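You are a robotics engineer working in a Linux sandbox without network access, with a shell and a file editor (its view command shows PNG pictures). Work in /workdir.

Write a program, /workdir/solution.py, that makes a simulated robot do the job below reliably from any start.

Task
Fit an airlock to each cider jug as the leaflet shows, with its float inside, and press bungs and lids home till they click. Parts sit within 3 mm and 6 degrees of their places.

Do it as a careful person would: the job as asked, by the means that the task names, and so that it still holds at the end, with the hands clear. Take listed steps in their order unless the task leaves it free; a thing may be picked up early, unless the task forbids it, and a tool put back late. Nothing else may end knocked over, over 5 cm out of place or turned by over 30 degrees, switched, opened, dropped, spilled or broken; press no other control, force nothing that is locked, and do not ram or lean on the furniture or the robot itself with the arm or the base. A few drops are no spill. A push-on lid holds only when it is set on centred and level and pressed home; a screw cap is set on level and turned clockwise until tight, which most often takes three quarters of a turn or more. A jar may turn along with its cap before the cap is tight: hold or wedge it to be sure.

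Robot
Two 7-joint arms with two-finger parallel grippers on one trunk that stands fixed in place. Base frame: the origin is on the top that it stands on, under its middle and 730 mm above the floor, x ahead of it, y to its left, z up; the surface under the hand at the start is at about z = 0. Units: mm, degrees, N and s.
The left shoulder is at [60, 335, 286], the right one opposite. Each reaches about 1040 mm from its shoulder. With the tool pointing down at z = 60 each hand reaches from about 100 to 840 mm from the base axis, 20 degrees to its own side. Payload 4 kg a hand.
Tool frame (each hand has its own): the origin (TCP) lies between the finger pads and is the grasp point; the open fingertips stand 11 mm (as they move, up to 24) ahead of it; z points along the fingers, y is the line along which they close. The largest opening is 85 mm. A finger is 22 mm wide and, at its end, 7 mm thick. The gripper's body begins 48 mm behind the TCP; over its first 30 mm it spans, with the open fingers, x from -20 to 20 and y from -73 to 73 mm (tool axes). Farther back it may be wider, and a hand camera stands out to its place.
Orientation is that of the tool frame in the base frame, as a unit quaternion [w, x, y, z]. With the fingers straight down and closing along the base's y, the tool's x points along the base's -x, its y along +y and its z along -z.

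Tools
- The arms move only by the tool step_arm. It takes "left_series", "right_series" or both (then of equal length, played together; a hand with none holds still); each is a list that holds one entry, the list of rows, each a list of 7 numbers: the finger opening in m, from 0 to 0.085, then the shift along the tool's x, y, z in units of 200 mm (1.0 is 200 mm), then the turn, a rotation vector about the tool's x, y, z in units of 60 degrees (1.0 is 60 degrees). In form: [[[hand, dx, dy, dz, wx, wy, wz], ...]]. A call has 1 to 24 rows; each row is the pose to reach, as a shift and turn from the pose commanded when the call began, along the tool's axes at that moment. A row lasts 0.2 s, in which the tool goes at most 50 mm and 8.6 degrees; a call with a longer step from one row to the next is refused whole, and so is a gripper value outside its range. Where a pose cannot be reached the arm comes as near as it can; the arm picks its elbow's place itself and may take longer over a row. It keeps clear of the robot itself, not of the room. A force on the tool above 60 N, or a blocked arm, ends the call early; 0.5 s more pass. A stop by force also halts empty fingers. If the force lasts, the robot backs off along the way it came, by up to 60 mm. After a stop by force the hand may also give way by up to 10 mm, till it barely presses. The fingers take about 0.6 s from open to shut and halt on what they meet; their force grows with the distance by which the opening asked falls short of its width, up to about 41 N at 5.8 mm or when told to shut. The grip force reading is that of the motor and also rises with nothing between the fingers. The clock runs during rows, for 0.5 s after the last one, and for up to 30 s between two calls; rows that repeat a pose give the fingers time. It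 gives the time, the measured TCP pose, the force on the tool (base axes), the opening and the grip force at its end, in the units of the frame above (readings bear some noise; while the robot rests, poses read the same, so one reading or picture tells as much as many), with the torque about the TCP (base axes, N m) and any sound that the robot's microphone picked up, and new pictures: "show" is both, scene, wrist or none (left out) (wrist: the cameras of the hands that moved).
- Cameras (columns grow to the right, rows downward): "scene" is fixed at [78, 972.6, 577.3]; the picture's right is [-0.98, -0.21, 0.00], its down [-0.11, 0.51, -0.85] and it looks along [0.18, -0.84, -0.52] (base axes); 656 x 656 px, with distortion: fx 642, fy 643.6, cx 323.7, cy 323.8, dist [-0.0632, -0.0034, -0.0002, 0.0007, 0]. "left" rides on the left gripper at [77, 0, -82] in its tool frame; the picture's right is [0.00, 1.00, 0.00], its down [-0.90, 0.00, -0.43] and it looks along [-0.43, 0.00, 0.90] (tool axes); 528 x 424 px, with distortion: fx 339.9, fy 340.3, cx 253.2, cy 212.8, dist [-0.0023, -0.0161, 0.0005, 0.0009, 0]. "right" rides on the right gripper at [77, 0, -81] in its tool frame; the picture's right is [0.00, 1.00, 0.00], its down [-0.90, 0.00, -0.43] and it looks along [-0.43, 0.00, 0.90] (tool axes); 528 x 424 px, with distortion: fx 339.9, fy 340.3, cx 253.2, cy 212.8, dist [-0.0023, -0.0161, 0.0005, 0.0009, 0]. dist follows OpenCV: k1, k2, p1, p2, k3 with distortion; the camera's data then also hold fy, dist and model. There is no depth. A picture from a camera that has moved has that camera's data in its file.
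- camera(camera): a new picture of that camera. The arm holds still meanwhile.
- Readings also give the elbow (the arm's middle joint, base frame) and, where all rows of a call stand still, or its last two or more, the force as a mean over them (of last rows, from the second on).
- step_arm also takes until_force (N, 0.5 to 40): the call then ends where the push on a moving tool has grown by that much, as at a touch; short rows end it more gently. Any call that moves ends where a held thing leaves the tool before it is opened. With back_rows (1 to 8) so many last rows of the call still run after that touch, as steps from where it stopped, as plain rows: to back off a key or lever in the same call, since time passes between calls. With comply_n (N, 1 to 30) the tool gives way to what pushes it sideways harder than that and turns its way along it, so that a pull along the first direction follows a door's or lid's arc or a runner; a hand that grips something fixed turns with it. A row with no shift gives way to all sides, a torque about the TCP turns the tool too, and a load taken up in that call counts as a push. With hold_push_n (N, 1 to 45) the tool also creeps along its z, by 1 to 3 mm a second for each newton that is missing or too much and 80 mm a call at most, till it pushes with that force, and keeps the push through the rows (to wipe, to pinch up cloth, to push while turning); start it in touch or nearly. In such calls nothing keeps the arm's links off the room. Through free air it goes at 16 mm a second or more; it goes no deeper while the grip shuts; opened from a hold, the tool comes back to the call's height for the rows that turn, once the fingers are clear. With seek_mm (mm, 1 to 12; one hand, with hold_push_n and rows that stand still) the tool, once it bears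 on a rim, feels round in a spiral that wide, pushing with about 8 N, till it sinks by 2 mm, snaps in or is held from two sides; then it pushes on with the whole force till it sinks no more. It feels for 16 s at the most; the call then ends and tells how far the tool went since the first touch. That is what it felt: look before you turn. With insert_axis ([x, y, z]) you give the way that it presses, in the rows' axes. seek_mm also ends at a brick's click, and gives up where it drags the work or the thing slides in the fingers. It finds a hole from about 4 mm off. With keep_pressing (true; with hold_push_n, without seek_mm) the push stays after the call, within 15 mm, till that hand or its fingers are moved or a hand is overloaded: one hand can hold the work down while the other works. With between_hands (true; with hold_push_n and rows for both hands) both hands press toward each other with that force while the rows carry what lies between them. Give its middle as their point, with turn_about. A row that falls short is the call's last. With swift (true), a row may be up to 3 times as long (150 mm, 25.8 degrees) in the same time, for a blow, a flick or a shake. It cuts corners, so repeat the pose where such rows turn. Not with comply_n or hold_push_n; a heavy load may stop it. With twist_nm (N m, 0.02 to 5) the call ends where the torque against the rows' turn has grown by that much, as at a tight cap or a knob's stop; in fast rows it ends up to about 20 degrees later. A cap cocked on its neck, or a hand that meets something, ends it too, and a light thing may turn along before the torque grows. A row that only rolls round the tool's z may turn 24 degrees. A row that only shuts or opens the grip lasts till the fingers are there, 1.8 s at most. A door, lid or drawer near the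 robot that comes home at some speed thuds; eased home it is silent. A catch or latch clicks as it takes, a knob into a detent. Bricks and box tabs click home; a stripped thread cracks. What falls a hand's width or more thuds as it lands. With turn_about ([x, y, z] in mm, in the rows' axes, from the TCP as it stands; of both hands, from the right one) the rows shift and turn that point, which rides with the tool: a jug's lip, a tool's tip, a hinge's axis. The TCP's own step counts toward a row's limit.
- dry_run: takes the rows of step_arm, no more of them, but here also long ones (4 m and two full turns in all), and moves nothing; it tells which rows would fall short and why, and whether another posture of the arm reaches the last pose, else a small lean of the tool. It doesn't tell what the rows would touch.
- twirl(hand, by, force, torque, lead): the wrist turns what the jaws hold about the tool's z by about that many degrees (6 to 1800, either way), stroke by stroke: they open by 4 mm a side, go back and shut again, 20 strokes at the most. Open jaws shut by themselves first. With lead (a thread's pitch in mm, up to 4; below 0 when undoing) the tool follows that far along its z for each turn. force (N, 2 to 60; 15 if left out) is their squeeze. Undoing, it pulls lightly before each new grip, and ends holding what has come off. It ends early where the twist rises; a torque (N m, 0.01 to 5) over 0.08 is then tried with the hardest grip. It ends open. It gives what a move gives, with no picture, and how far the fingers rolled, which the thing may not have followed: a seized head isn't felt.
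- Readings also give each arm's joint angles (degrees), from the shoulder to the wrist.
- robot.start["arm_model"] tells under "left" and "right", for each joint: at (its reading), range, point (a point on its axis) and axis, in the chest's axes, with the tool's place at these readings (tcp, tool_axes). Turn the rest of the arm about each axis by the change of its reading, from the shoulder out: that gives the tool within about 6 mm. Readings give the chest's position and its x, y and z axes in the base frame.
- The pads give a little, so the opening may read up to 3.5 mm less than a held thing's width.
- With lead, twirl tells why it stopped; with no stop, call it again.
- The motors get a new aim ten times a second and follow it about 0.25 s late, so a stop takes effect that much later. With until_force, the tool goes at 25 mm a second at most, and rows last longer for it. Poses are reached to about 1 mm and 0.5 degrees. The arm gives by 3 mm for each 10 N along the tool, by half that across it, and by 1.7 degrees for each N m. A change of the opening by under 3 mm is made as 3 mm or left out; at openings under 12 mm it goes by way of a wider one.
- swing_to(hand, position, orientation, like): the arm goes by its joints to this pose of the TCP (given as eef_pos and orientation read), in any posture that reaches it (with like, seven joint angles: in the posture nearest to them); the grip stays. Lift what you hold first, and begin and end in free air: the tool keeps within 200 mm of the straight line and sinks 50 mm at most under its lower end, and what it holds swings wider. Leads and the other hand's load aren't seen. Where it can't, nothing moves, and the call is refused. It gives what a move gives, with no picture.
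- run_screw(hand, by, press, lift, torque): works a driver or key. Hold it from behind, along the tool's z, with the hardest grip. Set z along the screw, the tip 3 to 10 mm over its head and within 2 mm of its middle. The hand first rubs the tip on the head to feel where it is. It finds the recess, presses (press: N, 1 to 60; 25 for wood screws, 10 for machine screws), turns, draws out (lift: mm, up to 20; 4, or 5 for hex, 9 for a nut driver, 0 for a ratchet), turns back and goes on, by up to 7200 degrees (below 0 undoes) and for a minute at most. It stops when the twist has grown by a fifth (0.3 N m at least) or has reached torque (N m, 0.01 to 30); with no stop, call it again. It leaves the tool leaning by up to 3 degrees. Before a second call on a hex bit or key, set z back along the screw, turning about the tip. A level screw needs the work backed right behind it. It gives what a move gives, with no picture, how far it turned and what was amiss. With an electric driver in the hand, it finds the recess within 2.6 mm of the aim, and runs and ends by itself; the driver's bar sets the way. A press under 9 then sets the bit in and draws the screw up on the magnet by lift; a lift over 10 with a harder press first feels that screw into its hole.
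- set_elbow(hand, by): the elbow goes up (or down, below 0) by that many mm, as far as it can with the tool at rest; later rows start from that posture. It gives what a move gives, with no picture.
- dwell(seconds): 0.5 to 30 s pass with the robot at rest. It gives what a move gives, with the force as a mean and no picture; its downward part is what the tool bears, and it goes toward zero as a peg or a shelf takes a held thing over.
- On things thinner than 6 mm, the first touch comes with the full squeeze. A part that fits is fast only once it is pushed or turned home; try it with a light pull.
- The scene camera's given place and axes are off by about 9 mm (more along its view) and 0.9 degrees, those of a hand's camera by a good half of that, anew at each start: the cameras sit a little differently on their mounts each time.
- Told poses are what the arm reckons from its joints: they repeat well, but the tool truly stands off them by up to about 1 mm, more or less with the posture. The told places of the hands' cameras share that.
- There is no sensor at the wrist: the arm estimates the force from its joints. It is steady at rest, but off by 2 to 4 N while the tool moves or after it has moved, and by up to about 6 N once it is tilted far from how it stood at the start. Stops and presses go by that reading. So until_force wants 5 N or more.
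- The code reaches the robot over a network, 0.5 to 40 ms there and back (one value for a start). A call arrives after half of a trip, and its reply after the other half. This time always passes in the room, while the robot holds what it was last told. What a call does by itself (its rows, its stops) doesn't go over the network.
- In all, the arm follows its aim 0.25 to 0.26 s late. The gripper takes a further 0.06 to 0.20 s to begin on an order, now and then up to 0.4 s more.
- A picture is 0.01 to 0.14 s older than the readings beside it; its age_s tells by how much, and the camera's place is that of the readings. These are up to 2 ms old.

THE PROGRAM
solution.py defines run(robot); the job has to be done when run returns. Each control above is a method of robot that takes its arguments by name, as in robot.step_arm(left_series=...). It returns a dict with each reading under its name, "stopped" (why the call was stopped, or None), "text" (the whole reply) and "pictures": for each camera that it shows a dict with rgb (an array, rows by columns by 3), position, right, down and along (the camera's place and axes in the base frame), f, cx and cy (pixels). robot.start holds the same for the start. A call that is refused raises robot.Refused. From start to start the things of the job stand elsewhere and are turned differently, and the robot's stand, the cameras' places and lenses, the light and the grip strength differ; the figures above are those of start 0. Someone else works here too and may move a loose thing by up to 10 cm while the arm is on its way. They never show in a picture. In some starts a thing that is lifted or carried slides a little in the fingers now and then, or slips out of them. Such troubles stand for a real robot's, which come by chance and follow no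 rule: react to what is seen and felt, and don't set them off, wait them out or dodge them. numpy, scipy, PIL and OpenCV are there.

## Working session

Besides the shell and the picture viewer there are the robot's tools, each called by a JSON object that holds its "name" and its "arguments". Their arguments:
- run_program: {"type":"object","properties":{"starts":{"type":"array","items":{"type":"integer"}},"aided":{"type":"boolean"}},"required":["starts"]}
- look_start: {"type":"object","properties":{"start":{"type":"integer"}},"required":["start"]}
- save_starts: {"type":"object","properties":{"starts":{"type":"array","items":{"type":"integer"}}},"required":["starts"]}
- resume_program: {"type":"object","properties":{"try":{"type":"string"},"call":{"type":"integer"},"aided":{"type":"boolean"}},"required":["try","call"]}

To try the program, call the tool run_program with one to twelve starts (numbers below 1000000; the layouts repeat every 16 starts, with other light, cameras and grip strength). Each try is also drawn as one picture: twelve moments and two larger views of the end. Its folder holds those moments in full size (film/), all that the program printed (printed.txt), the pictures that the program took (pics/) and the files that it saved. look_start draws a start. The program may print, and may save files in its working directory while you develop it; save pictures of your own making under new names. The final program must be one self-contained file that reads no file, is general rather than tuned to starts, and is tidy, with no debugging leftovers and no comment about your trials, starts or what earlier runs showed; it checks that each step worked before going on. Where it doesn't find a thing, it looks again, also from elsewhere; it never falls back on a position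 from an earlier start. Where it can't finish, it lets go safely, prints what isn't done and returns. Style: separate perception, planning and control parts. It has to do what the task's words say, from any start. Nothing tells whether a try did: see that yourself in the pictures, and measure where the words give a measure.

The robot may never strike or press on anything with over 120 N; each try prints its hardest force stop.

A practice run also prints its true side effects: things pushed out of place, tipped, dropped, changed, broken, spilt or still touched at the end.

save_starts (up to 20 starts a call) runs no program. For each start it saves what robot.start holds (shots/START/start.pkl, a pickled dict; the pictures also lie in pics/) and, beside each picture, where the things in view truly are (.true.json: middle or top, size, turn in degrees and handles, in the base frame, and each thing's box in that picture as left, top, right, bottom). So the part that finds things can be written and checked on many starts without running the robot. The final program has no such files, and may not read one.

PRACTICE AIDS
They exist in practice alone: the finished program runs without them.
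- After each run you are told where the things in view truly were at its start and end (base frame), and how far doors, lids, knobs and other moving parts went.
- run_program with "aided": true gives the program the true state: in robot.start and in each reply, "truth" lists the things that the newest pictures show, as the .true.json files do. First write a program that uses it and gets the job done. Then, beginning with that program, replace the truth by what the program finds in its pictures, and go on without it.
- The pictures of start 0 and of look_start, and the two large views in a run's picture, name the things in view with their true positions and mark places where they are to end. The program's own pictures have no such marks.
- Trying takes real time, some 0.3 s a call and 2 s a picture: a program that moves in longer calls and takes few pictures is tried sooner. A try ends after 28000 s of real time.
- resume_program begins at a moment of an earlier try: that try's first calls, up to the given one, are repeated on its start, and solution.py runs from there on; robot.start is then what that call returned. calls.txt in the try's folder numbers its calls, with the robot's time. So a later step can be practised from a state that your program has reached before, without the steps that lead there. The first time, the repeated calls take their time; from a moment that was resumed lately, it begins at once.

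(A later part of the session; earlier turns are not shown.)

```bash
cd /workdir && cat dev/src/50_control.py
```

```text
# ======================================================================================
# Control: one arm
# ======================================================================================

MOST_ROWS = 24
ROW_TURN = 7.0
STIFFNESS = 3.3     # N for each mm that the tool is sent into something
HARDEST_PRESS = 52.0


class Setback(Exception):
    """A step that didn't work. Its place, if any, is where things may have changed."""

    def __init__(self, reason, place=None):
        super().__init__(reason)
        self.place = place


class NoWay(Setback):
    """A pose to which no clear way was found."""


class Arm:
    def __init__(self, robot, side):
        self.robot, self.side = robot, side
        self.mount = CAMERA_MOUNT
        self.aim = WIDE_OPEN    # the opening asked for
        self.held = None        # a part, in the tool's frame
        self.clicks = 0
        self.read(robot.start)

    def read(self, reply):
        w, x, y, z = reply[f"{self.side}_orientation"]
        self.tool = Pose(vec(*reply[f"{self.side}_eef_pos"]),
                         Rotation.from_quat([x, y, z, w]).as_matrix())
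        joints = vec(*reply[f"{self.side}_joint angles"])
        self.posture = replace(Posture.of(self.side, joints), tool=self.tool)
        self.force = vec(*reply[f"{self.side}_ft_force"])
        self.opening = min(reply[f"{self.side}_gripper_width"], WIDE_OPEN + 0.5)
        self.grip_force = reply[f"{self.side}_finger_force"]
        self.clicks += any(sound in str(reply.get("heard")) for sound in ("snap", "click"))
        return reply

    @property
    def load(self):
        return self.held.solids if self.held else []

    @property
    def grasp(self):
        return Grasp(0.0, self.held.pose.inverse(), self.aim + HANDLING[self.held.model].squeeze)

    @property
    def solids(self):
        return self.posture.solids(self.opening) + [s.placed(self.tool) for s in self.load]

    def play(self, shift=ZERO, turn=ZERO, rows=1, **options):
        """One call: a shift and a turn, given in the base's axes, spread over so many rows."""
        whole = np.r_[shift @ self.tool.R / 200, turn @ self.tool.R / 60]
        series = [[self.aim / 1000, *(whole * k / rows).tolist()] for k in range(1, rows + 1)]
        try:
            return self.read(self.robot.step_arm(**{f"{self.side}_series": [series]}, **options))
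        except self.robot.Refused as refusal:
            raise Setback(f"a move was refused: {refusal}") from refusal

    def move(self, goal, pace=25.0, touch=None):
        """Go straight to a pose, by so many mm a row. True if a touch of this force ended it."""
        options = {"until_force": touch} if touch else {}
        while True:
            shift, turn = goal.p - self.tool.p, rotvec_of(goal.R @ self.tool.R.T)
            rows = max(1, int(np.ceil(max(length(shift) / pace, length(turn) / ROW_TURN))))
            share = min(1.0, MOST_ROWS / rows)
            aim = self.tool.p + share * shift
            reply = self.play(share * shift, share * turn, min(rows, MOST_ROWS), **options)
            stopped = reply["stopped"]
            if stopped and touch and "force" in stopped:
                return True
            if stopped or length(self.tool.p - aim) > 6:
                raise Setback(f"the {self.side} arm didn't get there: {stopped}", self.tool.p)
            if share == 1:
                return False

    def approach(self, goal, touch=9.0):
        """Go to a pose with care; the last bit takes out the error of the way there."""
        before = goal.shifted(7 * unit(self.tool.p - goal.p))
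        return self.move(before, 5, touch) or self.move(goal, 2, touch)

    def swing(self, goal):
        """Go by the joints, in legs short enough that the arm keeps to the planned way."""
        start = self.posture
        legs = int(np.max(np.abs(goal.joints - start.joints) / vec(*[50] * 6, 130))) + 1
        for leg in range(1, legs + 1):
            posture = start.towards(goal, leg / legs) if leg < legs else goal
            x, y, z, w = Rotation.from_matrix(posture.tool.R).as_quat().tolist()
            try:
                reply = self.read(self.robot.swing_to(
                    hand=self.side, position=posture.tool.p.tolist(), orientation=[w, x, y, z],
                    like=posture.joints.tolist()))
            except self.robot.Refused:
                self.move(posture.tool)
                continue
            if reply["stopped"]:
                raise Setback(f"the {self.side} arm was stopped: {reply['stopped']}", self.tool.p)

    def follow(self, route, goal):
        if route[0] is not self.posture:
            self.move(route[0].tool)
        for posture in route[1:]:
            self.swing(posture)
        if route[-1] is not goal:
            self.move(goal.tool)

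    def set_opening(self, opening):
        opening = float(np.clip(opening, 0, WIDE_OPEN))
        if abs(opening - self.aim) > 1:
            self.aim = opening
            self.play(rows=2)

    def take(self, shape, grasp):
        self.set_opening(grasp.width - HANDLING[shape].squeeze)
        self.held = Thing(shape, grasp.tool.inverse())

    def let_go(self):
        self.set_opening(self.grasp.width + RELEASE_GAP)
        self.held = None

    def look(self):
        picture = self.play(show="wrist")["pictures"][self.side]
        return View(picture, self.tool.p, self.opening, self.mount, self.load)

    def press(self, top):
        """Push down from this pose, harder and harder, until a click. True if there was one."""
        clicks, rest = self.clicks, self.force[2]
        self.move(top.shifted(-4 * Z), 1.2, touch=6)
        for _ in range(25):
            missing = HARDEST_PRESS - (self.force[2] - rest)
            if self.clicks > clicks or missing < 3 or self.tool.p[2] < top.p[2] - 6:
                break
            if self.play(-min(2.2, missing / STIFFNESS) * Z, rows=3)["stopped"]:
                break
        self.play((HOVER + max(0.0, self.force[2] - rest) / STIFFNESS) * Z, rows=8)
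        return self.clicks > clicks


# ======================================================================================
# Control: both arms at work
# ======================================================================================

class Worker:
    """The skills that the job is made of. Each checks its result, or raises a Setback."""

    def __init__(self, robot):
        self.arms = {side: Arm(robot, side) for side in SIDES}
        self.world = World()
        self.unpressed = []     # (shape, jug): set in, but not yet pressed home
        self.silent = set()     # (shape, jug): pressed with the whole force, with no click
        self.bound_for = None   # the jug that the part in hand is for

    @property
    def holder(self):
        return next((arm for arm in self.arms.values() if arm.held), None)

    def room(self, side, but=None):
        """An arm's room, once the other arm is out of the way (unless that holds something)."""
        other = self.arms[OTHER[side]]
        return self.room_among(self.arms[side], but, other.solids if other.held
                               else parked(other.side).solids(WIDE_OPEN))

    def room_among(self, arm, but, solids):
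        unseen = [] if self.world.is_known else [UNSEEN]
        return Room(arm.posture, self.world.solids(but) + unseen + solids, arm.load)

    def go(self, arm, tool):
        other = self.arms[OTHER[arm.side]]
        if not other.held:
            self.park(other)
        self.travel(arm, tool)

    def park(self, arm):
        if length(arm.tool.p - parked(arm.side).tool.p) > 10:
            self.travel(arm, parked(arm.side).tool)

    def travel(self, arm, tool):
        """Straight there if that is near and clear; else up, over and down."""
        goal = Posture.reaching(arm.side, tool)
        for _ in range(3 if goal else 0):
            room = self.room_among(arm, None, self.arms[OTHER[arm.side]].solids)
            near = (length(tool.p - arm.tool.p) < 130
                    and np.abs(goal.joints - arm.posture.joints).max() < 30)
            if near and room.crowding([arm.tool, tool], arm.opening) < 0.4:
                arm.move(tool)
                return
            route = (room.route(goal, arm.opening)
                     or room.with_less_margin().route(goal, arm.opening))
            if route:
                arm.follow(route, goal)
                return
            if any(room.open_above(arm.posture, arm.opening)):
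                break
            arm.move(arm.tool.shifted(20 * (Z - arm.tool.z)), touch=12)
        raise NoWay(f"the {arm.side} arm has no way to {tool.p.round()}")

    def views_from(self, arm, postures):
        views = []
        for posture in postures:
            with suppress(NoWay):
                self.go(arm, posture.tool)
                views.append(arm.look())
        return views

    def survey(self):
        """Look over the whole table with both hands, and learn how their cameras sit."""
        everything = []
        for arm in reversed(self.arms.values()):
            views = self.views_from(arm, survey_postures(arm.side))
            arm.mount = calibrate(views)
            for view in views:
                view.mount = arm.mount
            everything += views
        self.world.update(everything)

    def look_at(self, point, distance, tilts, count):
        """Views of a point from several sides, by the hand that can take them best."""
        arms = [self.holder] if self.holder else self.arms.values()
        plans = {arm: plan_looks_around(self.room(arm.side), point, self.world.fixed_solids(),
                                        distance, tilts, arm.opening, count) for arm in arms}
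        arm = max(plans, key=lambda arm: (len(plans[arm]), -length(arm.tool.p - point)))
        return self.views_from(arm, plans[arm])

    def take_in(self, views, place, half):
        """Bring what is known of the table around a place up to date. True if that could be."""
        if len(views) >= 2:
            x, y = place[:2, None] + vec(-half, half)
            self.world.update(views, x, y, self.holder and self.holder.held.model)
        return len(views) >= 2

    def look_around(self, place):
        point = vec(*place[:2], floor_height(place, self.world.fixed_solids()) + 20)
        self.take_in(self.look_at(point, 380, (0, 20, 35), 4), place, 240)

    def inspect(self, part):
        """Look at a loose part from close by."""
        if self.take_in(self.look_at(part.middle, 240, (25, 50), 4), part.middle, 110):
            self.world.note_inspected(part.middle)
        else:
            part.inspected = True

    def check_seat(self, shape, jug, clicked=False):
        """Look into a seat, and count its part as fitted if it is there. True if it is."""
        top = self.world.seated(shape, jug).pose.outer(shape.height * Z)
        steep = (10,) if shape is FLOAT else (15, 30)   # a float shows only from straight above
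        seen = None
        self.world.fitted.append((shape, jug))
        try:
            views = self.look_at(top, 190, steep, 2)
            seen = views and self.world.find_seated(shape, jug, views)
        finally:
            if not seen:
                self.world.fitted.remove((shape, jug))
        if seen and HANDLING[shape].loose and not clicked:
            self.unpressed.append((shape, jug))
        return bool(seen)

    def check_hold(self, arm, views):
        """Measure how the part lies in the fingers."""
        name = arm.held.model.name
        if arm.grip_force < 6:
            arm.let_go()
            raise Setback(f"the {name} isn't in the hand", arm.tool.p)
        seen = find_in_hand(arm.held, views)
        if seen is None:
            self.set_down(arm)
            raise Setback(f"the {name} lay askew in the hand", arm.tool.p)
        arm.held = seen

    def grip(self, arm, part, grasp, pick, slack, screens):
        """Go to a part, look once more at how it lies, and close the fingers on it."""
        arm.set_opening(pick.opening)
        self.go(arm, backed_off(pick.tool))
        seen = refit(part, [arm.look()], slack, screens)
        if seen is None:
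            raise Setback(f"the {part.model.name} isn't where it was", part.middle)
        tool = pick.tool.turned(turn_onto(part.pose.z, seen.pose.z), part.middle)
        tool = tool.shifted(seen.middle - part.middle)
        if arm.approach(tool) and length(arm.tool.p - tool.p) > 2.5:
            arm.move(backed_off(tool), 10)
            raise Setback(f"something is in the way to the {part.model.name}", part.middle)
        arm.take(part.model, grasp)

    def fetch(self, shape):
        errands = Errands(self.world, shape, self.room)
        errand = errands.first()
        if errand is None:
            raise Setback(f"no {shape.name} can be taken", errands.parts[0].middle)
        arm, part = self.arms[errand.side], errand.part
        pick = errands.pick(arm.side, part, errand.grasp)
        tilt = 0.0 if abs(part.pose.z[2]) > 0.999 else 1.5
        self.grip(arm, part, errand.grasp, pick, (2.5, 2.5, 0.3, tilt, tilt, 3),
                  self.world.solids(but=part))
        self.world.loose.remove(part)
        self.bound_for = errand.jug
        arm.move(lifted(arm.tool, part, self.room(arm.side).carrying([])), 8)
        self.check_hold(arm, [arm.look()])

    def deliver(self, arm):
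        """Set the held part in; where the grasp doesn't allow it, arrange for another one."""
        shape, room = arm.held.model, self.room(arm.side).carrying([])
        jugs = sorted(self.world.open_jugs(shape), key=lambda jug: jug != self.bound_for)
        for jug in jugs:
            place = plan_place(room, self.world.seated(shape, jug), arm.grasp)
            if place:
                self.set_in(arm, jug, place.tool)
                return
        taker = self.arms[OTHER[arm.side]]
        taker_room = self.room_among(taker, None, [])
        grasps = placing_grasps(taker_room, [self.world.seated(shape, jug) for jug in jugs])
        offer = plan_offer(room.carrying(arm.load), arm.held, arm.opening, taker_room, grasps)
        if offer:
            self.hand_over(arm, offer.tool, taker, grasps)
        else:
            self.set_down(arm)

    def hand_over(self, giver, offer, taker, grasps):
        self.go(giver, offer)
        self.check_hold(giver, [giver.look()])
        part = Thing(giver.held.model, giver.tool @ giver.held.pose)
        giver_solids = giver.posture.solids(giver.opening)
        taking = plan_taking(self.room_among(taker, None, giver_solids), part, grasps)
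        try:
            if taking is None:
                raise Setback("the other hand can't reach the part")
            self.grip(taker, part, *taking, (2, 2, 2, 1.5, 1.5, 1.5), giver_solids)
            if taker.grip_force < 6:
                taker.let_go()
                taker.move(backed_off(taker.tool), 10)
                raise Setback("the other hand didn't get hold of the part")
        except Setback:
            if giver.grip_force >= 6:
                self.set_down(giver)
            raise
        giver.let_go()
        giver.move(backed_off(giver.tool), 8)
        self.check_hold(taker, [taker.look()])

    def set_down(self, arm):
        """Lay the held part on a free spot: down till it, or else a finger, meets the table."""
        afterwards = Errands(self.world, arm.held.model, lambda side, part: Room(
            parked(side), self.world.solids() + parked(OTHER[side]).solids(WIDE_OPEN)))
        spot = plan_set_down(self.room(arm.side), arm.held, arm.opening,
                             self.world.table_spots(), afterwards.is_handy)
        if spot is None:
            raise Setback("there is no free spot on the table")
        self.go(arm, backed_off(spot.tool))
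        arm.approach(spot.tool)
        fingers = spot.tool.outer(hand_skin(round(arm.opening))[0])[:, 2].min()
        if not arm.move(spot.tool.shifted(-(fingers + 6) * Z), 1.0, touch=6):
            arm.move(backed_off(spot.tool), 10)
            raise Setback("the table wasn't felt", spot.tool.p)
        arm.move(arm.tool.shifted(1.5 * Z))
        part = Thing(arm.held.model, arm.tool @ arm.held.pose)
        arm.let_go()
        arm.move(backed_off(arm.tool), 10)
        self.world.loose.append(part)

    def close_looks(self, arm, hover, point):
        tools = plan_close_looks(self.room(arm.side), hover, point, arm.opening)
        views = []
        for tool in tools or [hover]:
            if views:
                arm.move(tool)
            else:
                self.go(arm, tool)
            views.append(arm.look())
        return views

    def set_in(self, arm, jug, release):
        shape = arm.held.model
        handling, nominal = HANDLING[shape], self.world.seated(shape, jug).pose.p
        mouth = vec(*nominal[:2], handling.mouth_z)
        hover = hover_over(release, shape, arm.grasp)
        views = self.close_looks(arm, hover, mouth)
        self.check_hold(arm, views)
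        seat = self.world.find_seat(shape, jug, views)
        if seat is None:
            seat = self.world.find_seat(shape, jug, self.look_at(mouth, 220, (15, 30), 2))
            if seat is None:
                raise Setback("the jug isn't where it was", nominal)
            self.go(arm, hover)
            self.check_hold(arm, [arm.look()])
        clicks = arm.clicks
        self.lower(arm, release, seat)
        arm.let_go()
        arm.move(arm.tool.shifted(BACK_OFF * Z), 8)
        if not self.check_seat(shape, jug, clicked=arm.clicks > clicks):
            raise Setback(f"the {shape.name} isn't in its seat", nominal)

    def lower(self, arm, release, seat):
        """Bring the held part down into its seat, trying to the sides where it lands on a rim."""
        shape = arm.held.model
        handling = HANDLING[shape]
        upright = turn_onto((release @ arm.held.pose).z, Z) @ release.R
        home = Pose(seat - upright @ arm.held.pose.p, upright)
        mouth = handling.mouth_z - SEAT_Z[shape]
        deepest = release_height(shape, arm.grasp) - SEAT_Z[shape]
        aim = deepest + (handling.gap if deepest <= handling.loose else 0)
        arm.move(home.shifted((mouth + HOVER) * Z))
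        for offset in search_pattern(handling.play):
            if arm.approach(home.shifted(offset + (mouth + 3) * Z)):
                break
            arm.move(home.shifted(offset + aim * Z), 0.6 if shape is LID else 1.5, touch=6)
            height = arm.tool.p[2] - home.p[2]
            if deepest + 2 < height < mouth - 4 and shape in (BUNG, BODY):
                arm.move(home.shifted(offset + aim * Z), 1.5, touch=16)
                height = arm.tool.p[2] - home.p[2]
            if height < deepest + min(5, (mouth - deepest) / 2):
                if shape is not LID or not self.has_swung(arm):
                    return
                break
            arm.move(home.shifted(offset + (mouth + 10) * Z), 5)
        arm.move(home.shifted((mouth + HOVER) * Z), 8)
        raise Setback(f"the {shape.name} didn't go in")

    @staticmethod
    def has_swung(arm):
        """Whether the held part has turned in the fingers, as a lid does that catches on a rim."""
        seen = find_in_hand(arm.held, [arm.look()])
        return seen is not None and angle_between(seen.pose.z, arm.held.pose.z) > 6

    def press_home(self, shape, jug):
        seat = self.world.seated(shape, jug)
        press = min((plan_press(self.room(side), seat) for side in SIDES), key=cost_of)
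        if press is None:
            raise Setback(f"no hand can press the {shape.name}")
        arm = self.arms[press.posture.side]
        arm.set_opening(0)
        self.go(arm, press.tool.shifted(HOVER * Z))
        arm.move(press.tool.shifted(6 * Z), 5, touch=9)
        if arm.press(press.tool):
            self.silent.discard((shape, jug))
        elif (shape, jug) not in self.silent:
            self.silent.add((shape, jug))
            raise Setback(f"the {shape.name} didn't click", seat.pose.p)
        self.unpressed.remove((shape, jug))
```

```bash
cd /workdir && cat dev/src/60_task.py dev/src/90_dev.py dev/t60.py dev/runlog.py
```

```text
# ======================================================================================
# The task
# ======================================================================================

SEARCH_SPOTS = [vec(x, y, 0) for y in range(-500, 751, 250) for x in (200, 450)]
MOST_STEPS = 50
MOST_SETBACKS = 10


def spots_from(place):
    return sorted(SEARCH_SPOTS, key=lambda spot: length((spot - place)[:2]))


class Stage:
    """One step of the leaflet: a part of one shape for each jug."""

    def __init__(self, worker, shape):
        self.worker, self.world, self.shape = worker, worker.world, shape
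        self.unsearched = spots_from(self.world.props["carrier"].pose.p)

    def carry_out(self):
        """Work till each jug has its part. False if that can't be done."""
        trouble, setbacks = None, 0
        for _ in range(MOST_STEPS):
            if not self.world.open_jugs(self.shape) and not self.worker.unpressed:
                return True
            try:
                if trouble:
                    place, trouble = trouble.place, None
                    self.recover(place)
                elif not self.advance():
                    print(f"No further {self.shape.name} was found.")
                    return False
            except Setback as setback:
                print(f"Setback: {setback}.")
                trouble, setbacks = setback, setbacks + 1
                if setbacks > MOST_SETBACKS:
                    return False
        return False

    def advance(self):
        """Do the next thing that there is to do. False if there is none."""
        worker, parts = self.worker, self.world.loose_parts(self.shape)
        unclear = [part for part in parts if needs_inspection(part)]
        if worker.holder:
            worker.deliver(worker.holder)
        elif worker.unpressed:
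            worker.press_home(*worker.unpressed[0])
        elif unclear:
            worker.inspect(unclear[0])
        elif parts:
            worker.fetch(self.shape)
        elif self.unsearched:
            worker.look_around(self.unsearched.pop(0))
        else:
            return self.check_seats(self.world.open_jugs(self.shape))
        return True

    def check_seats(self, jugs):
        return any(self.worker.check_seat(self.shape, jug) for jug in jugs)

    def recover(self, place):
        """After a setback: find out what the hands hold, and what is now at its place."""
        worker, world = self.worker, self.world
        for arm in worker.arms.values():
            arm.play()
            if arm.held and arm.grip_force < 6:
                arm.let_go()
        if place is None:
            return
        self.unsearched = spots_from(place)
        near = [jug for jug in world.open_jugs(self.shape) if not worker.holder
                and length((world.seated(self.shape, jug).pose.p - place)[:2]) < 80]
        if not self.check_seats(near):
            worker.look_around(place)
            self.check_seats(near)


def find_the_work(worker):
    """Survey the table, and search it spot by spot if that isn't enough. True if it was found."""
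    worker.survey()
    for spot in spots_from(vec(350, 200, 0)):
        if not worker.world.is_known:
            worker.look_around(spot)
    return worker.world.is_known


def stand_clear(worker):
    """Lay down what a hand still holds, and take both arms out of the way."""
    for arm in sorted(worker.arms.values(), key=lambda arm: arm.held is None):
        try:
            if arm.held:
                worker.set_down(arm)
            worker.park(arm)
        except Setback as setback:
            print(f"The {arm.side} arm stays where it is: {setback}.")


def report(worker):
    missing = [f"{len(worker.world.open_jugs(shape))} x {shape.name}" for shape in ORDER
               if worker.world.open_jugs(shape)]
    missing += [f"the click of a {shape.name}" for shape, _ in {*worker.unpressed, *worker.silent}]
    print(f"Not done: {', '.join(missing)}." if missing else "All three airlocks are fitted.")


def run(robot):
    worker = Worker(robot)
    try:
        if find_the_work(worker):
            for shape in ORDER:
                if not Stage(worker, shape).carry_out():
                    break
    except Setback as setback:
        print(f"Setback: {setback}.")
    stand_clear(worker)
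    report(worker)
# ---------------- dev tail (never in the final file) ----------------
import pickle as _pk, time as _tm, traceback as _tb
np.set_printoptions(precision=1, suppress=True, linewidth=220)
_NAMES={'bung':'bored bung','body':'airlock body','float':'airlock float','lid':'airlock lid','carrier':'cider carrier'}
_S=dict(t=0,truth=[],calls=0,views=[],events=[],cpu=0)
_F=open('log.txt','w'); _print=print
def print(*a,**k):
    _print(*a,file=_F,flush=True)
    if not str(a[0]).startswith(('[',' ')): _print('%d'%_S['t'],*[str(x)[:700] for x in a])
def _log(*a): print('[%5.1f #%d v%d]'%(_S['t'],_S['calls'],len(_S['views'])-1),*a)
def _true(name,p,axis=None):
    T=[t for t in _S['truth'] if t['name']==_NAMES[name]]
    if not T: return ''
    t=min(T,key=lambda t:length(p-vec(*t['centre']))); d=p-vec(*t['centre'])
    return 'err %s tilt %s'%(d,t['tilt']) if length(d)<25 else 'true? %s t%s'%(t['centre'],t['tilt'])
def _desc(t): return 'None' if t is None else '%s %s t%.1f s%.2f %s'%(t.model.name,t.middle,angle_between(t.pose.z,Z),t.score,_true(t.model.name,t.middle))
def _wrap(owner,name,after=None,before=None):
    g=globals(); f=g[name] if owner is None else getattr(owner,name)
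    def w(*a,**k):
        if before: before(*a,**k)
        r=f(*a,**k)
        if after: after(r,*a,**k)
        return r
    if owner is None: g[name]=w
    else: setattr(owner,name,w)
def _read(r,arm,reply):
    _S['t']=reply['time']; _S['calls']+=reply is not arm.robot.start; _S['arm']=arm
    if reply.get('truth'): _S['truth']=reply['truth']
    if reply.get('pictures') and reply is not arm.robot.start: _S['pic']=reply['pictures'].get(arm.side)
    if reply.get('heard'): _log('   heard',reply['heard'],'f',arm.force)
    if reply.get('stopped'): _log('   stopped',reply['stopped'][:(52 if 'as much as was asked' in reply['stopped'] else 400)],arm.tool.p,'f',arm.force,'w',arm.opening,arm.grip_force)
_wrap(Arm,'read',_read)
def _look(v,arm):
    pic=dict(_S['pic']); pic['rgb']=cv2.imencode('.png',np.asarray(pic['rgb']))[1].tobytes()
    v.n=len(_S['views'])
    _S['views'].append(dict(pic=pic,p=arm.tool.p,w=arm.opening,side=arm.side,truth=_S['truth'],t=_S['t'],held=arm.held and (arm.held.model.name,arm.held.pose.p,arm.held.pose.R)))
_wrap(Arm,'look',_look)
def _swing(r,arm,goal):
    if length(arm.posture.elbow-goal.elbow)>25: _log('   POSTURE',goal.joints,arm.posture.joints)
_wrap(Arm,'swing',_swing)
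def _pack(t): return t and (t.model.name,t.pose.p,t.pose.R,t.score)
def _state(w): return dict(props=[_pack(t) for t in w.props.values()],loose=[_pack(t) for t in w.loose],fitted=[(s.name,j) for s,j in w.fitted])
def _ev(kind,views,**k): _S['events'].append(dict(kind=kind,views=[v.n for v in views],world=_state(_S['worker'].world),**k))
def _upd(r,w,views,*a):
    _log('update props',{n:(t.pose.p[:2].round().tolist(),round(t.score,2)) for n,t in w.props.items()})
    print('     ',' | '.join('%s %s t%d %.2f'%(t.model.name,t.middle.round().astype(int),angle_between(t.pose.z,Z),t.score) for t in w.loose))
_wrap(World,'update',_upd,lambda w,views,*a:_ev('update',views,xy=a[:2]))
_refit0=refit
def refit(part,views,slack,screens,limit=5.0):
    r=_refit0(part,views,slack,screens,limit)
    seen=r or best_fit(part.model,[part.pose],views,slack,6,pivot=part.model.middle,screens=screens)
    if r or seen.score>0.1: _log('   refit','' if r else 'FAIL',_desc(seen),'moved',seen.middle-part.middle,'col %.2f'%colour_share(seen,views,screens))
    _ev('refit',views,part=_pack(part),slack=slack,seen=_pack(seen),ok=bool(r)); return r
def _inhand(r,held,views):
    if r is None: _log('   inhand FAIL')
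    else:
        tool=views[-1].tool; t=Thing(r.model,tool@r.pose)
        _log('   inhand s%.2f'%r.score,'d',r.middle-held.middle,'turn %.1f'%angle_between(r.pose.z,held.pose.z),'tilt %.1f'%angle_between(t.pose.z,Z),_true(r.model.name,t.middle),'w',views[-1].opening,_S['arm'].grip_force)
    _ev('inhand',views,part=_pack(held),seen=_pack(r))
_wrap(None,'find_in_hand',_inhand)
_wrap(World,'find_seat',lambda r,w,sh,jug,views:_log('   seat',r,'vs nominal',r is not None and r-_S['nom']),lambda w,sh,jug,views:_S.update(nom=w.seated(sh,jug).pose.p))
def _errand(e,E):
    if e: p=E.pick(e.side,e.part,e.grasp); _log('ERRAND',e.part.model.name,e.part.middle,'t%d'%angle_between(e.part.pose.z,Z),e.side,'jug',e.jug,'cost %.2f lean %d tilt %d open+%d'%(e.cost,round(e.grasp.lean),angle_between(p.tool.z,-Z),p.opening-e.grasp.width),p.posture.joints.round())
_wrap(Errands,'first',_errand)
for _n in ('hand_over','set_down'): _wrap(Worker,_n,None,lambda *a,_n=_n:_log(_n.upper()))
_wrap(Worker,'look_around',None,lambda w,place:_log('LOOK AROUND',place))
_wrap(Worker,'inspect',None,lambda w,part:_log('INSPECT',_desc(part)))
_bf0=best_fit
def best_fit(model,*a,**k):
    r=_bf0(model,*a,**k)
    if model is TUBE: _log('   tube %.2f'%r.score)
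    return r
_wrap(Worker,'lower',lambda r,w,arm,release,seat:_log('   lowered: foot',(arm.tool@arm.held.pose).p-seat,'f',arm.force,arm.posture.joints.round()))
_wrap(Arm,'press',lambda r,arm,top:_log('   pressed',arm.side,r,'top',top.p))
def _verdict(robot):
    T=_S['truth']
    if not T: return
    c=[t for t in T if t['name']=='cider carrier'][0]; C=Pose(vec(*c['centre'][:2],0),rotation(c['yaw']*Z)); ok=True; s=''
    for j in JUGS:
        for n,z in (('bung',152),('body',178),('float',191),('lid',220)):
            p=C.outer(vec(j,0,z)); t=min((t for t in T if t['name']==_NAMES[n]),key=lambda t:length(p-vec(*t['centre'])),default=None)
            d=vec(*t['centre'])-p if t else vec(99,99,99); good=t and length(d[:2])<2.6 and abs(d[2])<0.6 and t['tilt']<5; ok&=bool(good)
            s+=' %s%s:%.0f/%.0f/t%s'%('' if good else '!!',n[:2],length(d[:2]),d[2],t and t['tilt'])
    print('VERDICT','OK' if ok else 'BAD '+' '.join(x for x in s.split() if '!!' in x)); print(' ',s)
_run0=run
_wrap(Stage,'carry_out',None,lambda s: s.shape is LID and s.worker.arms['left'].robot.camera(camera='scene'))
_W0=Worker.__init__
def _init(self,robot): _W0(self,robot); _S['worker']=self
Worker.__init__=_init
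def run(robot):
    try: _run0(robot)
    except Exception: _tb.print_exc(); print(_tb.format_exc())
    finally:
        try: _verdict(robot)
        except Exception: print(_tb.format_exc())
        w=_S['worker']; _log('END cpu %.0f'%_tm.process_time())
        _pk.dump(dict(views=_S['views'],events=_S['events'],mounts={s:(a.mount.p,a.mount.R) for s,a in w.arms.items()}),open('log.pkl','wb'))
# radial profiles of lids' upper faces
exec(open('/workdir/dev/runlog.py').read())
rows=[]
for d in sorted(glob.glob('/workdir/runs/'+sys.argv[1])):
    R=Run(d.split('/')[-1]); n=0
    for i,l in enumerate(R.D['views']):
        if l['held'] and l['held'][0]=='lid': continue
        T=[t for t in l['truth'] if t['name']=='airlock lid' and t['centre'][2]<150 and t['tilt'] in (0,180)]
        if not T or (i%3 and not any(t['tilt'] for t in T)): continue
        v=R.view(i); W=R.world(R.events[-1])
        scr=solids_of(W.props.values())
        for t in T:
            c=vec(*t['centre'])+6*Z; s=unit(v.camera.p-c)
            if s[2]<0.5 or not v.shows(c+ring(19,0.5).points,scr).all(): continue
            p=LID.resting(c-12*Z,Z); f=best_fit(LID,[p],[v],(2,2,0,0,0,0),3,pivot=LID.middle); c=f.pose.outer(12*Z)
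            if f.score<.4: continue
            prof=[np.median(v.sample(v.project(c+ring(r,0,spacing=r/4).points)[None])[0],0) for r in (4,13,14.5,16,17.8)]
            rows.append([t['tilt'],length(v.camera.p-c),s[2],int(d.split('start')[1]),i,*np.array(prof).T.ravel()])
    R.c.clear()
A=np.array(rows); np.save('/tmp/lids.npy',A)
for name,o in (('L',5),('a',10)):
  for lab,q in (('14.5/4',A[:,o+2]/A[:,o]),('13/4',A[:,o+1]/A[:,o]),('14.5/17.8',A[:,o+2]/A[:,o+4]),('14.5/max',A[:,o+2]/np.maximum(A[:,o],A[:,o+4]))):
    print(name,lab,'up',np.percentile(q[A[:,0]==0],[0,1,5,50,95]),len(q),'down',q[A[:,0]==180])
exec(open('/workdir/dev/load.py').read())
MODELS={m.name:m for m in (BUNG,BODY,FLOAT,LID,CARRIER,RACK,BOARD,BENCH,LEAFLET)}
def unpack(t): return t and Thing(MODELS[t[0]],Pose(t[1],t[2]),t[3])
class Run:
    def __init__(s,n):
        s.dir=sorted(glob.glob('/workdir/runs/%03d_*'%int(n)))[0] if '_' not in str(n) else '/workdir/runs/'+n
        s.D=pickle.load(open(s.dir+'/log.pkl','rb')); s.events=s.D['events']; s.M={k:Pose(*v) for k,v in s.D['mounts'].items()}; s.c={}
    def view(s,i):
        if i not in s.c:
            l=s.D['views'][i]; pic=dict(l['pic']); pic['rgb']=cv2.imdecode(np.frombuffer(pic['rgb'],'u1'),1)
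            held=Thing(MODELS[l['held'][0]],Pose(*l['held'][1:])).solids if l['held'] else ()
            v=View(pic,l['p'],l['w'],s.M[l['side']],held); v.side=l['side']; v.truth=l['truth']; v.n=i; s.c[i]=v
        return s.c[i]
    def world(s,e):
        w=World(); W=e['world']; w.props={t[0]:unpack(t) for t in W['props']}; w.loose=[unpack(t) for t in W['loose']]; w.fitted=[(MODELS[n],j) for n,j in W['fitted']]; return w
def tile(ims,cols,out):
    h=max(i.shape[0] for i in ims); w=max(i.shape[1] for i in ims); rows=-(-len(ims)//cols)
    A=np.zeros((rows*h,cols*w,3),'u1')
    for k,i in enumerate(ims): A[k//cols*h:k//cols*h+i.shape[0],k%cols*w:k%cols*w+i.shape[1]]=i
    cv2.imwrite(out,A)
def label(im,s): cv2.putText(im,s,(5,18),0,.55,(0,0,0),3); cv2.putText(im,s,(5,18),0,.55,(255,255,255),1); return im
```

```bash
cd /workdir && export OMP_NUM_THREADS=1 OPENBLAS_NUM_THREADS=1 && cat dev/t59.py dev/sub.py && python dev/t59.py 022_start126 lid 370,-242,6 132 133 134 135 136; sed -n '/ERRAND lid/,$p' runs/022_start126/log.txt | cut -c1-200 | head -90
```

```text
# crops round the true place of a part
exec(open('/workdir/dev/runlog.py').read())
r=Run(sys.argv[1]); name=sys.argv[2]; ims=[]; near=vec(*eval(sys.argv[3]))
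for i in map(int,sys.argv[4:]):
    v=r.view(i); T=[t for t in v.truth if t['name']==NAMES[name] and not (abs(t['centre'][2]-220)<1)]
    if not T: continue
    t=min(T,key=lambda t:length(vec(*t['centre'])-near)); c=vec(*t['centre']); half=int(45*340/length(c-v.camera.p))
    im=cv2.resize(overlay(v,[],c,half,4),(300,300)); ims.append(label(im,'v%d tilt %d'%(i,t['tilt'])))
    print(i,t['centre'],t['tilt'],v.tool.inner(c).round(1),v.opening)
tile(ims,5,'/tmp/a.png')
def sub(f,a,b,n=1):
    f='/workdir/dev/src/'+[x for x in __import__('os').listdir('/workdir/dev/src') if x.startswith(str(f))][0]
    s=open(f).read(); assert s.count(a)>=1,(f,a); assert n==0 or s.count(a)==1,('ambiguous',a); open(f,'w').write(s.replace(a,b))
def between(f,a,b,new):
    f='/workdir/dev/src/'+[x for x in __import__('os').listdir('/workdir/dev/src') if x.startswith(str(f))][0]
    s=open(f).read(); assert s.count(a)==1,(f,a); i=s.index(a); j=s.index(b,i) if b else len(s); open(f,'w').write(s[:i]+new+s[j:])
132 [370.0, -242.0, 6.0] 180 [-96.4  29.9 269.8] 48.1
133 [370.0, -242.0, 6.0] 180 [-113.4  -11.4  247.6] 48.1
134 [370.0, -242.0, 6.0] 180 [-112.7  -10.8  244.6] 48.1
135 [370.0, -242.0, 6.0] 180 [-116.6    5.5  250.7] 48.1
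136 [370.0, -242.0, 6.0] 180 [ 1.7 -0.8 83.4] 56.0
[1001.0 #454 v105] ERRAND lid [377.  -58.8  15. ] t0 right jug -100 cost 0.13 lean 0 tilt 0 open+18 [ 41.  38.   0. 112.  -0.  30.   4.]
[1007.7 #459 v106]    refit  lid [376.8 -59.2  15.1] t0.0 s0.74 err [-0.2 -0.2  0.1] tilt 0 moved [-0.2 -0.4  0.1] col 0.78
[1016.4 #464 v107]    inhand s0.60 d [-0.5 -0.  -0. ] turn 0.1 tilt 0.5 err [ 0.1 -0.1  0.4] tilt 0 w 38.0 20.5
[1023.6 #470 v109]    inhand s0.73 d [ 0.  0. -0.] turn 0.3 tilt 0.1 err [ 0.1 -0.7 -0.2] tilt 0 w 38.0 21.0
[1023.6 #470 v109]    refit  body [268.4 150.3 178.1] t0.3 s0.84 err [ 0.4 -0.7  0.1] tilt 0 moved [-0.4  0.4  0.1] col 0.96
[1023.6 #470 v109]    seat [268.2 150.1 214.1] vs nominal [-0.5  0.2  0.1]
[1032.5 #475 v110]    inhand s0.63 d [ 0.  0. -0.] turn 0.1 tilt 0.2 err [-0.  -0.8  0.5] tilt 0 w 38.0 20.2
[1032.5 #475 v110]    lowered: foot [-0.3 -0.   2.4] f [ 1.6 -0.7  1.1] [66. 32. -2. 75.  1. 73.  0.]
[1042.8 #481 v112]    refit  lid [268.5 150.6 222. ] t0.3 s0.82 err [ 0.5 -0.4  1. ] tilt 0 moved [0.2 0.4 2. ] col 0.88
[1050.8 #486 v112]    stopped stopped in row 7 (right hand): the force on the tool [268.3 150.7 251.4] f [ 0.6 -2.9  0.6] w 0.0 32.0
[1060.8 #495 v112]    heard snap f [-1.4 -9.1 30.6]
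[1062.9 #496 v112]    pressed right True top [268.2 150.1 250.4]
[1062.9 #496 v112] ERRAND lid [361.1  26.   15. ] t0 right jug 0 cost 0.14 lean 0 tilt 0 open+18 [ 50.  42.   0. 102.   0.  36.  25.]
[1069.2 #501 v113]    refit  lid [360.9  25.5  15.1] t0.0 s0.76 err [-0.1 -0.5  0.1] tilt 0 moved [-0.1 -0.5  0.1] col 0.87
[1078.7 #506 v114]    inhand s0.67 d [-0.6 -0.  -0.1] turn 0.3 tilt 0.3 err [-0.1 -0.2  0.2] tilt 0 w 38.0 20.7
[1088.3 #513 v116]    inhand s0.70 d [ 0.1  0.  -0.1] turn 0.3 tilt 0.3 err [ 0.4 -0.9  0.1] tilt 0 w 38.0 20.5
[1088.3 #513 v116]    refit  body [281.5 249.5 178.5] t0.3 s0.82 err [ 0.5 -0.5  0.5] tilt 0 moved [0.2 0.2 0.5] col 0.96
[1088.3 #513 v116]    seat [281.3 249.4 214.5] vs nominal [0.1 0.  0.5]
[1097.4 #518 v117]    inhand s0.66 d [-0.1 -0.  -0. ] turn 0.1 tilt 0.4 err [-0.6 -1.1  0. ] tilt 1 w 38.0 20.0
[1097.4 #518 v117]    lowered: foot [ 0.1 -0.4  2.5] f [ 0.9 -0.6 -0.1] [68. 46. -3. 48.  2. 85. 13.]
[1107.4 #524 v119]    refit  lid [281.6 249.5 222.1] t0.6 s0.82 err [-0.4 -0.5  1.1] tilt 0 moved [0.3 0.1 2.1] col 0.84
[1115.9 #529 v119]    stopped stopped in row 8 (right hand): the force on the tool [281.3 249.8 251.5] f [ 2.3 -1.   0.8] w 0.0 32.0
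[1122.6 #535 v119]    heard snap f [ 1.5 -3.5 16.8]
[1124.7 #536 v119]    pressed right True top [281.3 249.4 250.4]
[1124.7 #536 v119] ERRAND lid [ 367.1 -178.2    6. ] t0 left jug 100 cost 0.26 lean 0 tilt 0 open+18 [ 59.  55.   0.  73.   0.  52. 106.]
[1144.9 #547 v120]    refit  lid [ 367.6 -178.1    6.1] t0.0 s0.73 err [ 0.6 -0.1  0.1] tilt 0 moved [0.6 0.2 0.1] col 0.87
[1154.0 #552 v121]    inhand s0.65 d [ 0.1 -0.1  0.1] turn 0.1 tilt 0.3 err [0.7 0.5 0.3] tilt 0 w 38.0 16.6
[1163.0 #558 v123]    inhand FAIL
[1163.0 #558 v123] SET_DOWN
[1176.7 #564 v123]    stopped stopped in row 10 (left hand): the force on the tool [ 359.9 -271.1   19.7] f [0.2 1.1 3.2] w 37.6 10.6
Setback: the lid lay askew in the hand.
[1181.8 #569 v123] LOOK AROUND [ 359.7 -269.7   86. ]
[1200.3 #580 v127] update props {'carrier': ([281.0, 249.0], 0.86), 'rack': ([326.0, 546.0], 0.72), 'board': ([320.0, -44.0], 0.87), 'bench': ([499.0, 600.0], 0.73), 'leaflet': ([496.0, 258.0], 0.81)}
      lid [ 368 -271    6] t0 0.79
[1200.3 #580 v127] ERRAND lid [ 367.6 -271.2    6. ] t0 left jug 100 cost 0.17 lean 0 tilt 0 open+18 [ 63.  66.   0.  46.  -0.  67. 117.]
[1209.3 #584 v128]    refit  lid [ 367.5 -271.6    6. ] t0.0 s0.77 err [0.5 0.4 0. ] tilt 0 moved [-0.1 -0.4  0. ] col 0.87
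[1218.2 #589 v129]    inhand s0.65 d [ 0.3 -0.   0. ] turn 0.1 tilt 0.3 err [ 0.5 -0.1  0.2] tilt 1 w 38.0 16.4
[1227.7 #595 v131]    inhand FAIL
[1227.7 #595 v131] SET_DOWN
[1234.8 #598 v131]    heard thud f [-0.1  1.8  0.9]
[1234.8 #598 v131]    stopped stopped in row 3 (left hand): the held thing left the tool; the commanded pose is now the measured one [ 359.9 -269.5   90.9] f [-0.1  1.8  0.9] w 34.0 0.0
Setback: the left arm didn't get there: stopped in row 3 (left hand): the held thing left the tool; the commanded pose is now the measured one.
[1237.3 #601 v131] LOOK AROUND [ 359.9 -269.5   90.9]
[1255.7 #612 v135] update props {'carrier': ([281.0, 249.0], 0.86), 'rack': ([326.0, 546.0], 0.72), 'board': ([320.0, -44.0], 0.87), 'bench': ([499.0, 600.0], 0.73), 'leaflet': ([496.0, 258.0], 0.81)}
      lid [ 371 -242    6] t0 0.79
[1255.7 #612 v135] ERRAND lid [ 370.5 -242.3    6. ] t0 left jug 100 cost 0.17 lean 0 tilt 0 open+18 [ 62.  62.   0.  55.   0.  62. 118.]
[1264.6 #616 v136]    refit  lid [ 371.  -242.3    6.1] t0.0 s0.68 err [ 1.  -0.3  0.1] tilt 180 moved [ 0.5 -0.   0.1] col 0.87
[1273.9 #621 v137]    inhand s0.63 d [ 1.2 -0.   0. ] turn 0.0 tilt 0.2 err [0.9 0.1 0.4] tilt 180 w 37.2 16.5
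[1282.9 #627 v139]    inhand s0.70 d [ 0. -0. -0.] turn 0.2 tilt 0.4 err [0.4 0.3 1.3] tilt 180 w 37.2 16.4
[1282.9 #627 v139]    refit  body [295.1 348.9 177.7] t0.2 s0.80 err [ 0.1 -0.1 -0.3] tilt 0 moved [ 0.8  0.4 -0.3] col 0.96
[1282.9 #627 v139]    seat [295.1 349.1 213.7] vs nominal [ 0.8  0.6 -0.3]
[1289.4 #631 v139]    stopped stopped in row 8 (left hand): the force on the tool  [296.2 349.7 248.7] f [-1.1  1.6  1.7] w 37.2 16.4
[1294.2 #635 v139]    stopped stopped in row 7 (left hand): the force on the tool  [297.1 349.7 248.6] f [-0.8  1.   1.7] w 37.2 16.5
[1299.2 #639 v139]    stopped stopped in row 8 (left hand): the force on the tool  [294.5 349.8 248.8] f [0.2 2.4 2.4] w 37.2 16.5
[1304.3 #643 v139]    stopped stopped in row 8 (left hand): the force on the tool  [296.8 350.5 248.5] f [-0.1  0.9  1.9] w 37.2 16.4
[1309.3 #647 v139]    stopped stopped in row 8 (left hand): the force on the tool  [296.2 349.2 248.7] f [-0.1  1.9  0.9] w 37.2 16.2
[1314.6 #651 v139]    stopped stopped in row 9 (left hand): the force on the tool  [297.6 350.3 248.4] f [-0.5  1.6  1.4] w 37.2 16.6
[1319.8 #655 v139]    stopped stopped in row 9 (left hand): the force on the tool  [295.1 348.2 248.5] f [-0.3  0.4  0.7] w 37.2 17.0
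[1324.9 #659 v139]    stopped stopped in row 8 (left hand): the force on the tool  [295.8 351.  248.6] f [0.2 1.8 2. ] w 37.2 16.4
[1329.9 #663 v139]    stopped stopped in row 8 (left hand): the force on the tool  [297.9 349.2 248.5] f [2.  1.5 2.2] w 37.2 16.4
Setback: the lid didn't go in.
[1336.7 #671 v141]    inhand s0.73 d [-0.1 -0.  -0. ] turn 0.2 tilt 0.2 err [0.4 0.4 1.3] tilt 180 w 37.2 16.4
[1336.7 #671 v141]    refit  body [295.3 348.8 177.9] t0.2 s0.81 err [ 0.3 -0.2 -0.1] tilt 0 moved [ 0.2 -0.3 -0.1] col 0.96
[1336.7 #671 v141]    seat [295.2 348.9 213.9] vs nominal [ 0.1 -0.2 -0.1]
[1343.3 #675 v141]    stopped stopped in row 8 (left hand): the force on the tool  [295.6 349.9 248.7] f [-1.8  1.6  1.2] w 37.2 16.0
[1348.2 #679 v141]    stopped stopped in row 7 (left hand): the force on the tool  [297.5 350.  248.7] f [-1.   1.4  1.9] w 37.2 16.4
[1353.2 #683 v141]    stopped stopped in row 8 (left hand): the force on the tool  [295.3 350.  248.4] f [0.3 2.  2.7] w 37.2 16.7
[1358.4 #687 v141]    stopped stopped in row 9 (left hand): the force on the tool  [296.  350.6 248.6] f [-0.1  0.9  2.2] w 37.2 16.8
[1363.8 #691 v141]    stopped stopped in row 10 (left hand): the force on the tool [296.4 348.6 248.5] f [0.  1.3 0.5] w 37.2 16.5
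[1369.0 #695 v141]    stopped stopped in row 9 (left hand): the force on the tool  [297.1 351.6 248.5] f [-0.4  1.2  3.4] w 37.2 16.5
[1374.0 #699 v141]    stopped stopped in row 8 (left hand): the force on the tool  [295.1 348.7 248.3] f [-0.6  1.   1.9] w 37.2 16.5
[1379.0 #703 v141]    stopped stopped in row 8 (left hand): the force on the tool  [295.1 351.1 248.5] f [0.7 1.1 0.9] w 37.2 16.6
[1384.0 #707 v141]    stopped stopped in row 8 (left hand): the force on the tool  [297.6 348.4 248.3] f [-0.1  1.4  1. ] w 37.2 17.0
Setback: the lid didn't go in.
[1390.8 #715 v143]    inhand s0.74 d [-0. -0. -0.] turn 0.2 tilt 0.3 err [ 0.9 -0.   0.6] tilt 180 w 37.2 16.6
[1390.8 #715 v143]    refit  body [295.2 348.8 177.8] t0.2 s0.82 err [ 0.2 -0.2 -0.2] tilt 0 moved [ 0.  -0.1 -0.2] col 0.96
[1390.8 #715 v143]    seat [295.2 348.9 213.8] vs nominal [-0.   0.  -0.2]
[1397.5 #719 v143]    stopped stopped in row 8 (left hand): the force on the tool  [296.8 349.5 248.5] f [0.5 1.  2.3] w 37.2 16.9
[1402.7 #723 v143]    stopped stopped in row 9 (left hand): the force on the tool  [297.5 350.4 248.5] f [0.2 0.6 1.3] w 37.2 16.3
[1408.2 #727 v143]    stopped stopped in row 10 (left hand): the force on the tool [295.2 350.7 248.6] f [-0.3  1.5  0.5] w 37.2 16.6
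[1413.3 #731 v143]    stopped stopped in row 9 (left hand): the force on the tool  [296.4 351.6 248.4] f [-1.   1.3  2. ] w 37.2 16.4
[1418.8 #735 v143]    stopped stopped in row 10 (left hand): the force on the tool [296.2 349.5 248.3] f [1.5 1.4 1.1] w 37.2 16.6
[1424.2 #739 v143]    stopped stopped in row 10 (left hand): the force on the tool [296.6 351.1 248.7] f [-0.4  1.4  1.4] w 37.2 16.6
[1428.9 #743 v143]    stopped stopped in row 6 (left hand): the force on the tool  [294.5 349.1 248.4] f [0.1 1.4 2.6] w 37.2 16.6
[1434.0 #747 v143]    stopped stopped in row 9 (left hand): the force on the tool  [295.5 351.6 248.3] f [-0.2  0.7  2.5] w 37.2 16.1
[1439.2 #751 v143]    stopped stopped in row 9 (left hand): the force on the tool  [296.6 349.1 248.5] f [1.  0.5 1.9] w 37.2 16.6
Setback: the lid didn't go in.
[1446.2 #759 v145]    inhand s0.71 d [ 0.  0. -0.] turn 0.3 tilt 0.4 err [0.  0.2 1.1] tilt 180 w 37.2 16.8
[1446.2 #759 v145]    refit  body [295.1 349.  177.8] t0.2 s0.82 err [ 0.1 -0.  -0.2] tilt 0 moved [-0.1  0.  -0.2] col 0.96
[1446.2 #759 v145]    seat [295.1 349.1 213.8] vs nominal [-0.1  0.2 -0.2]
```

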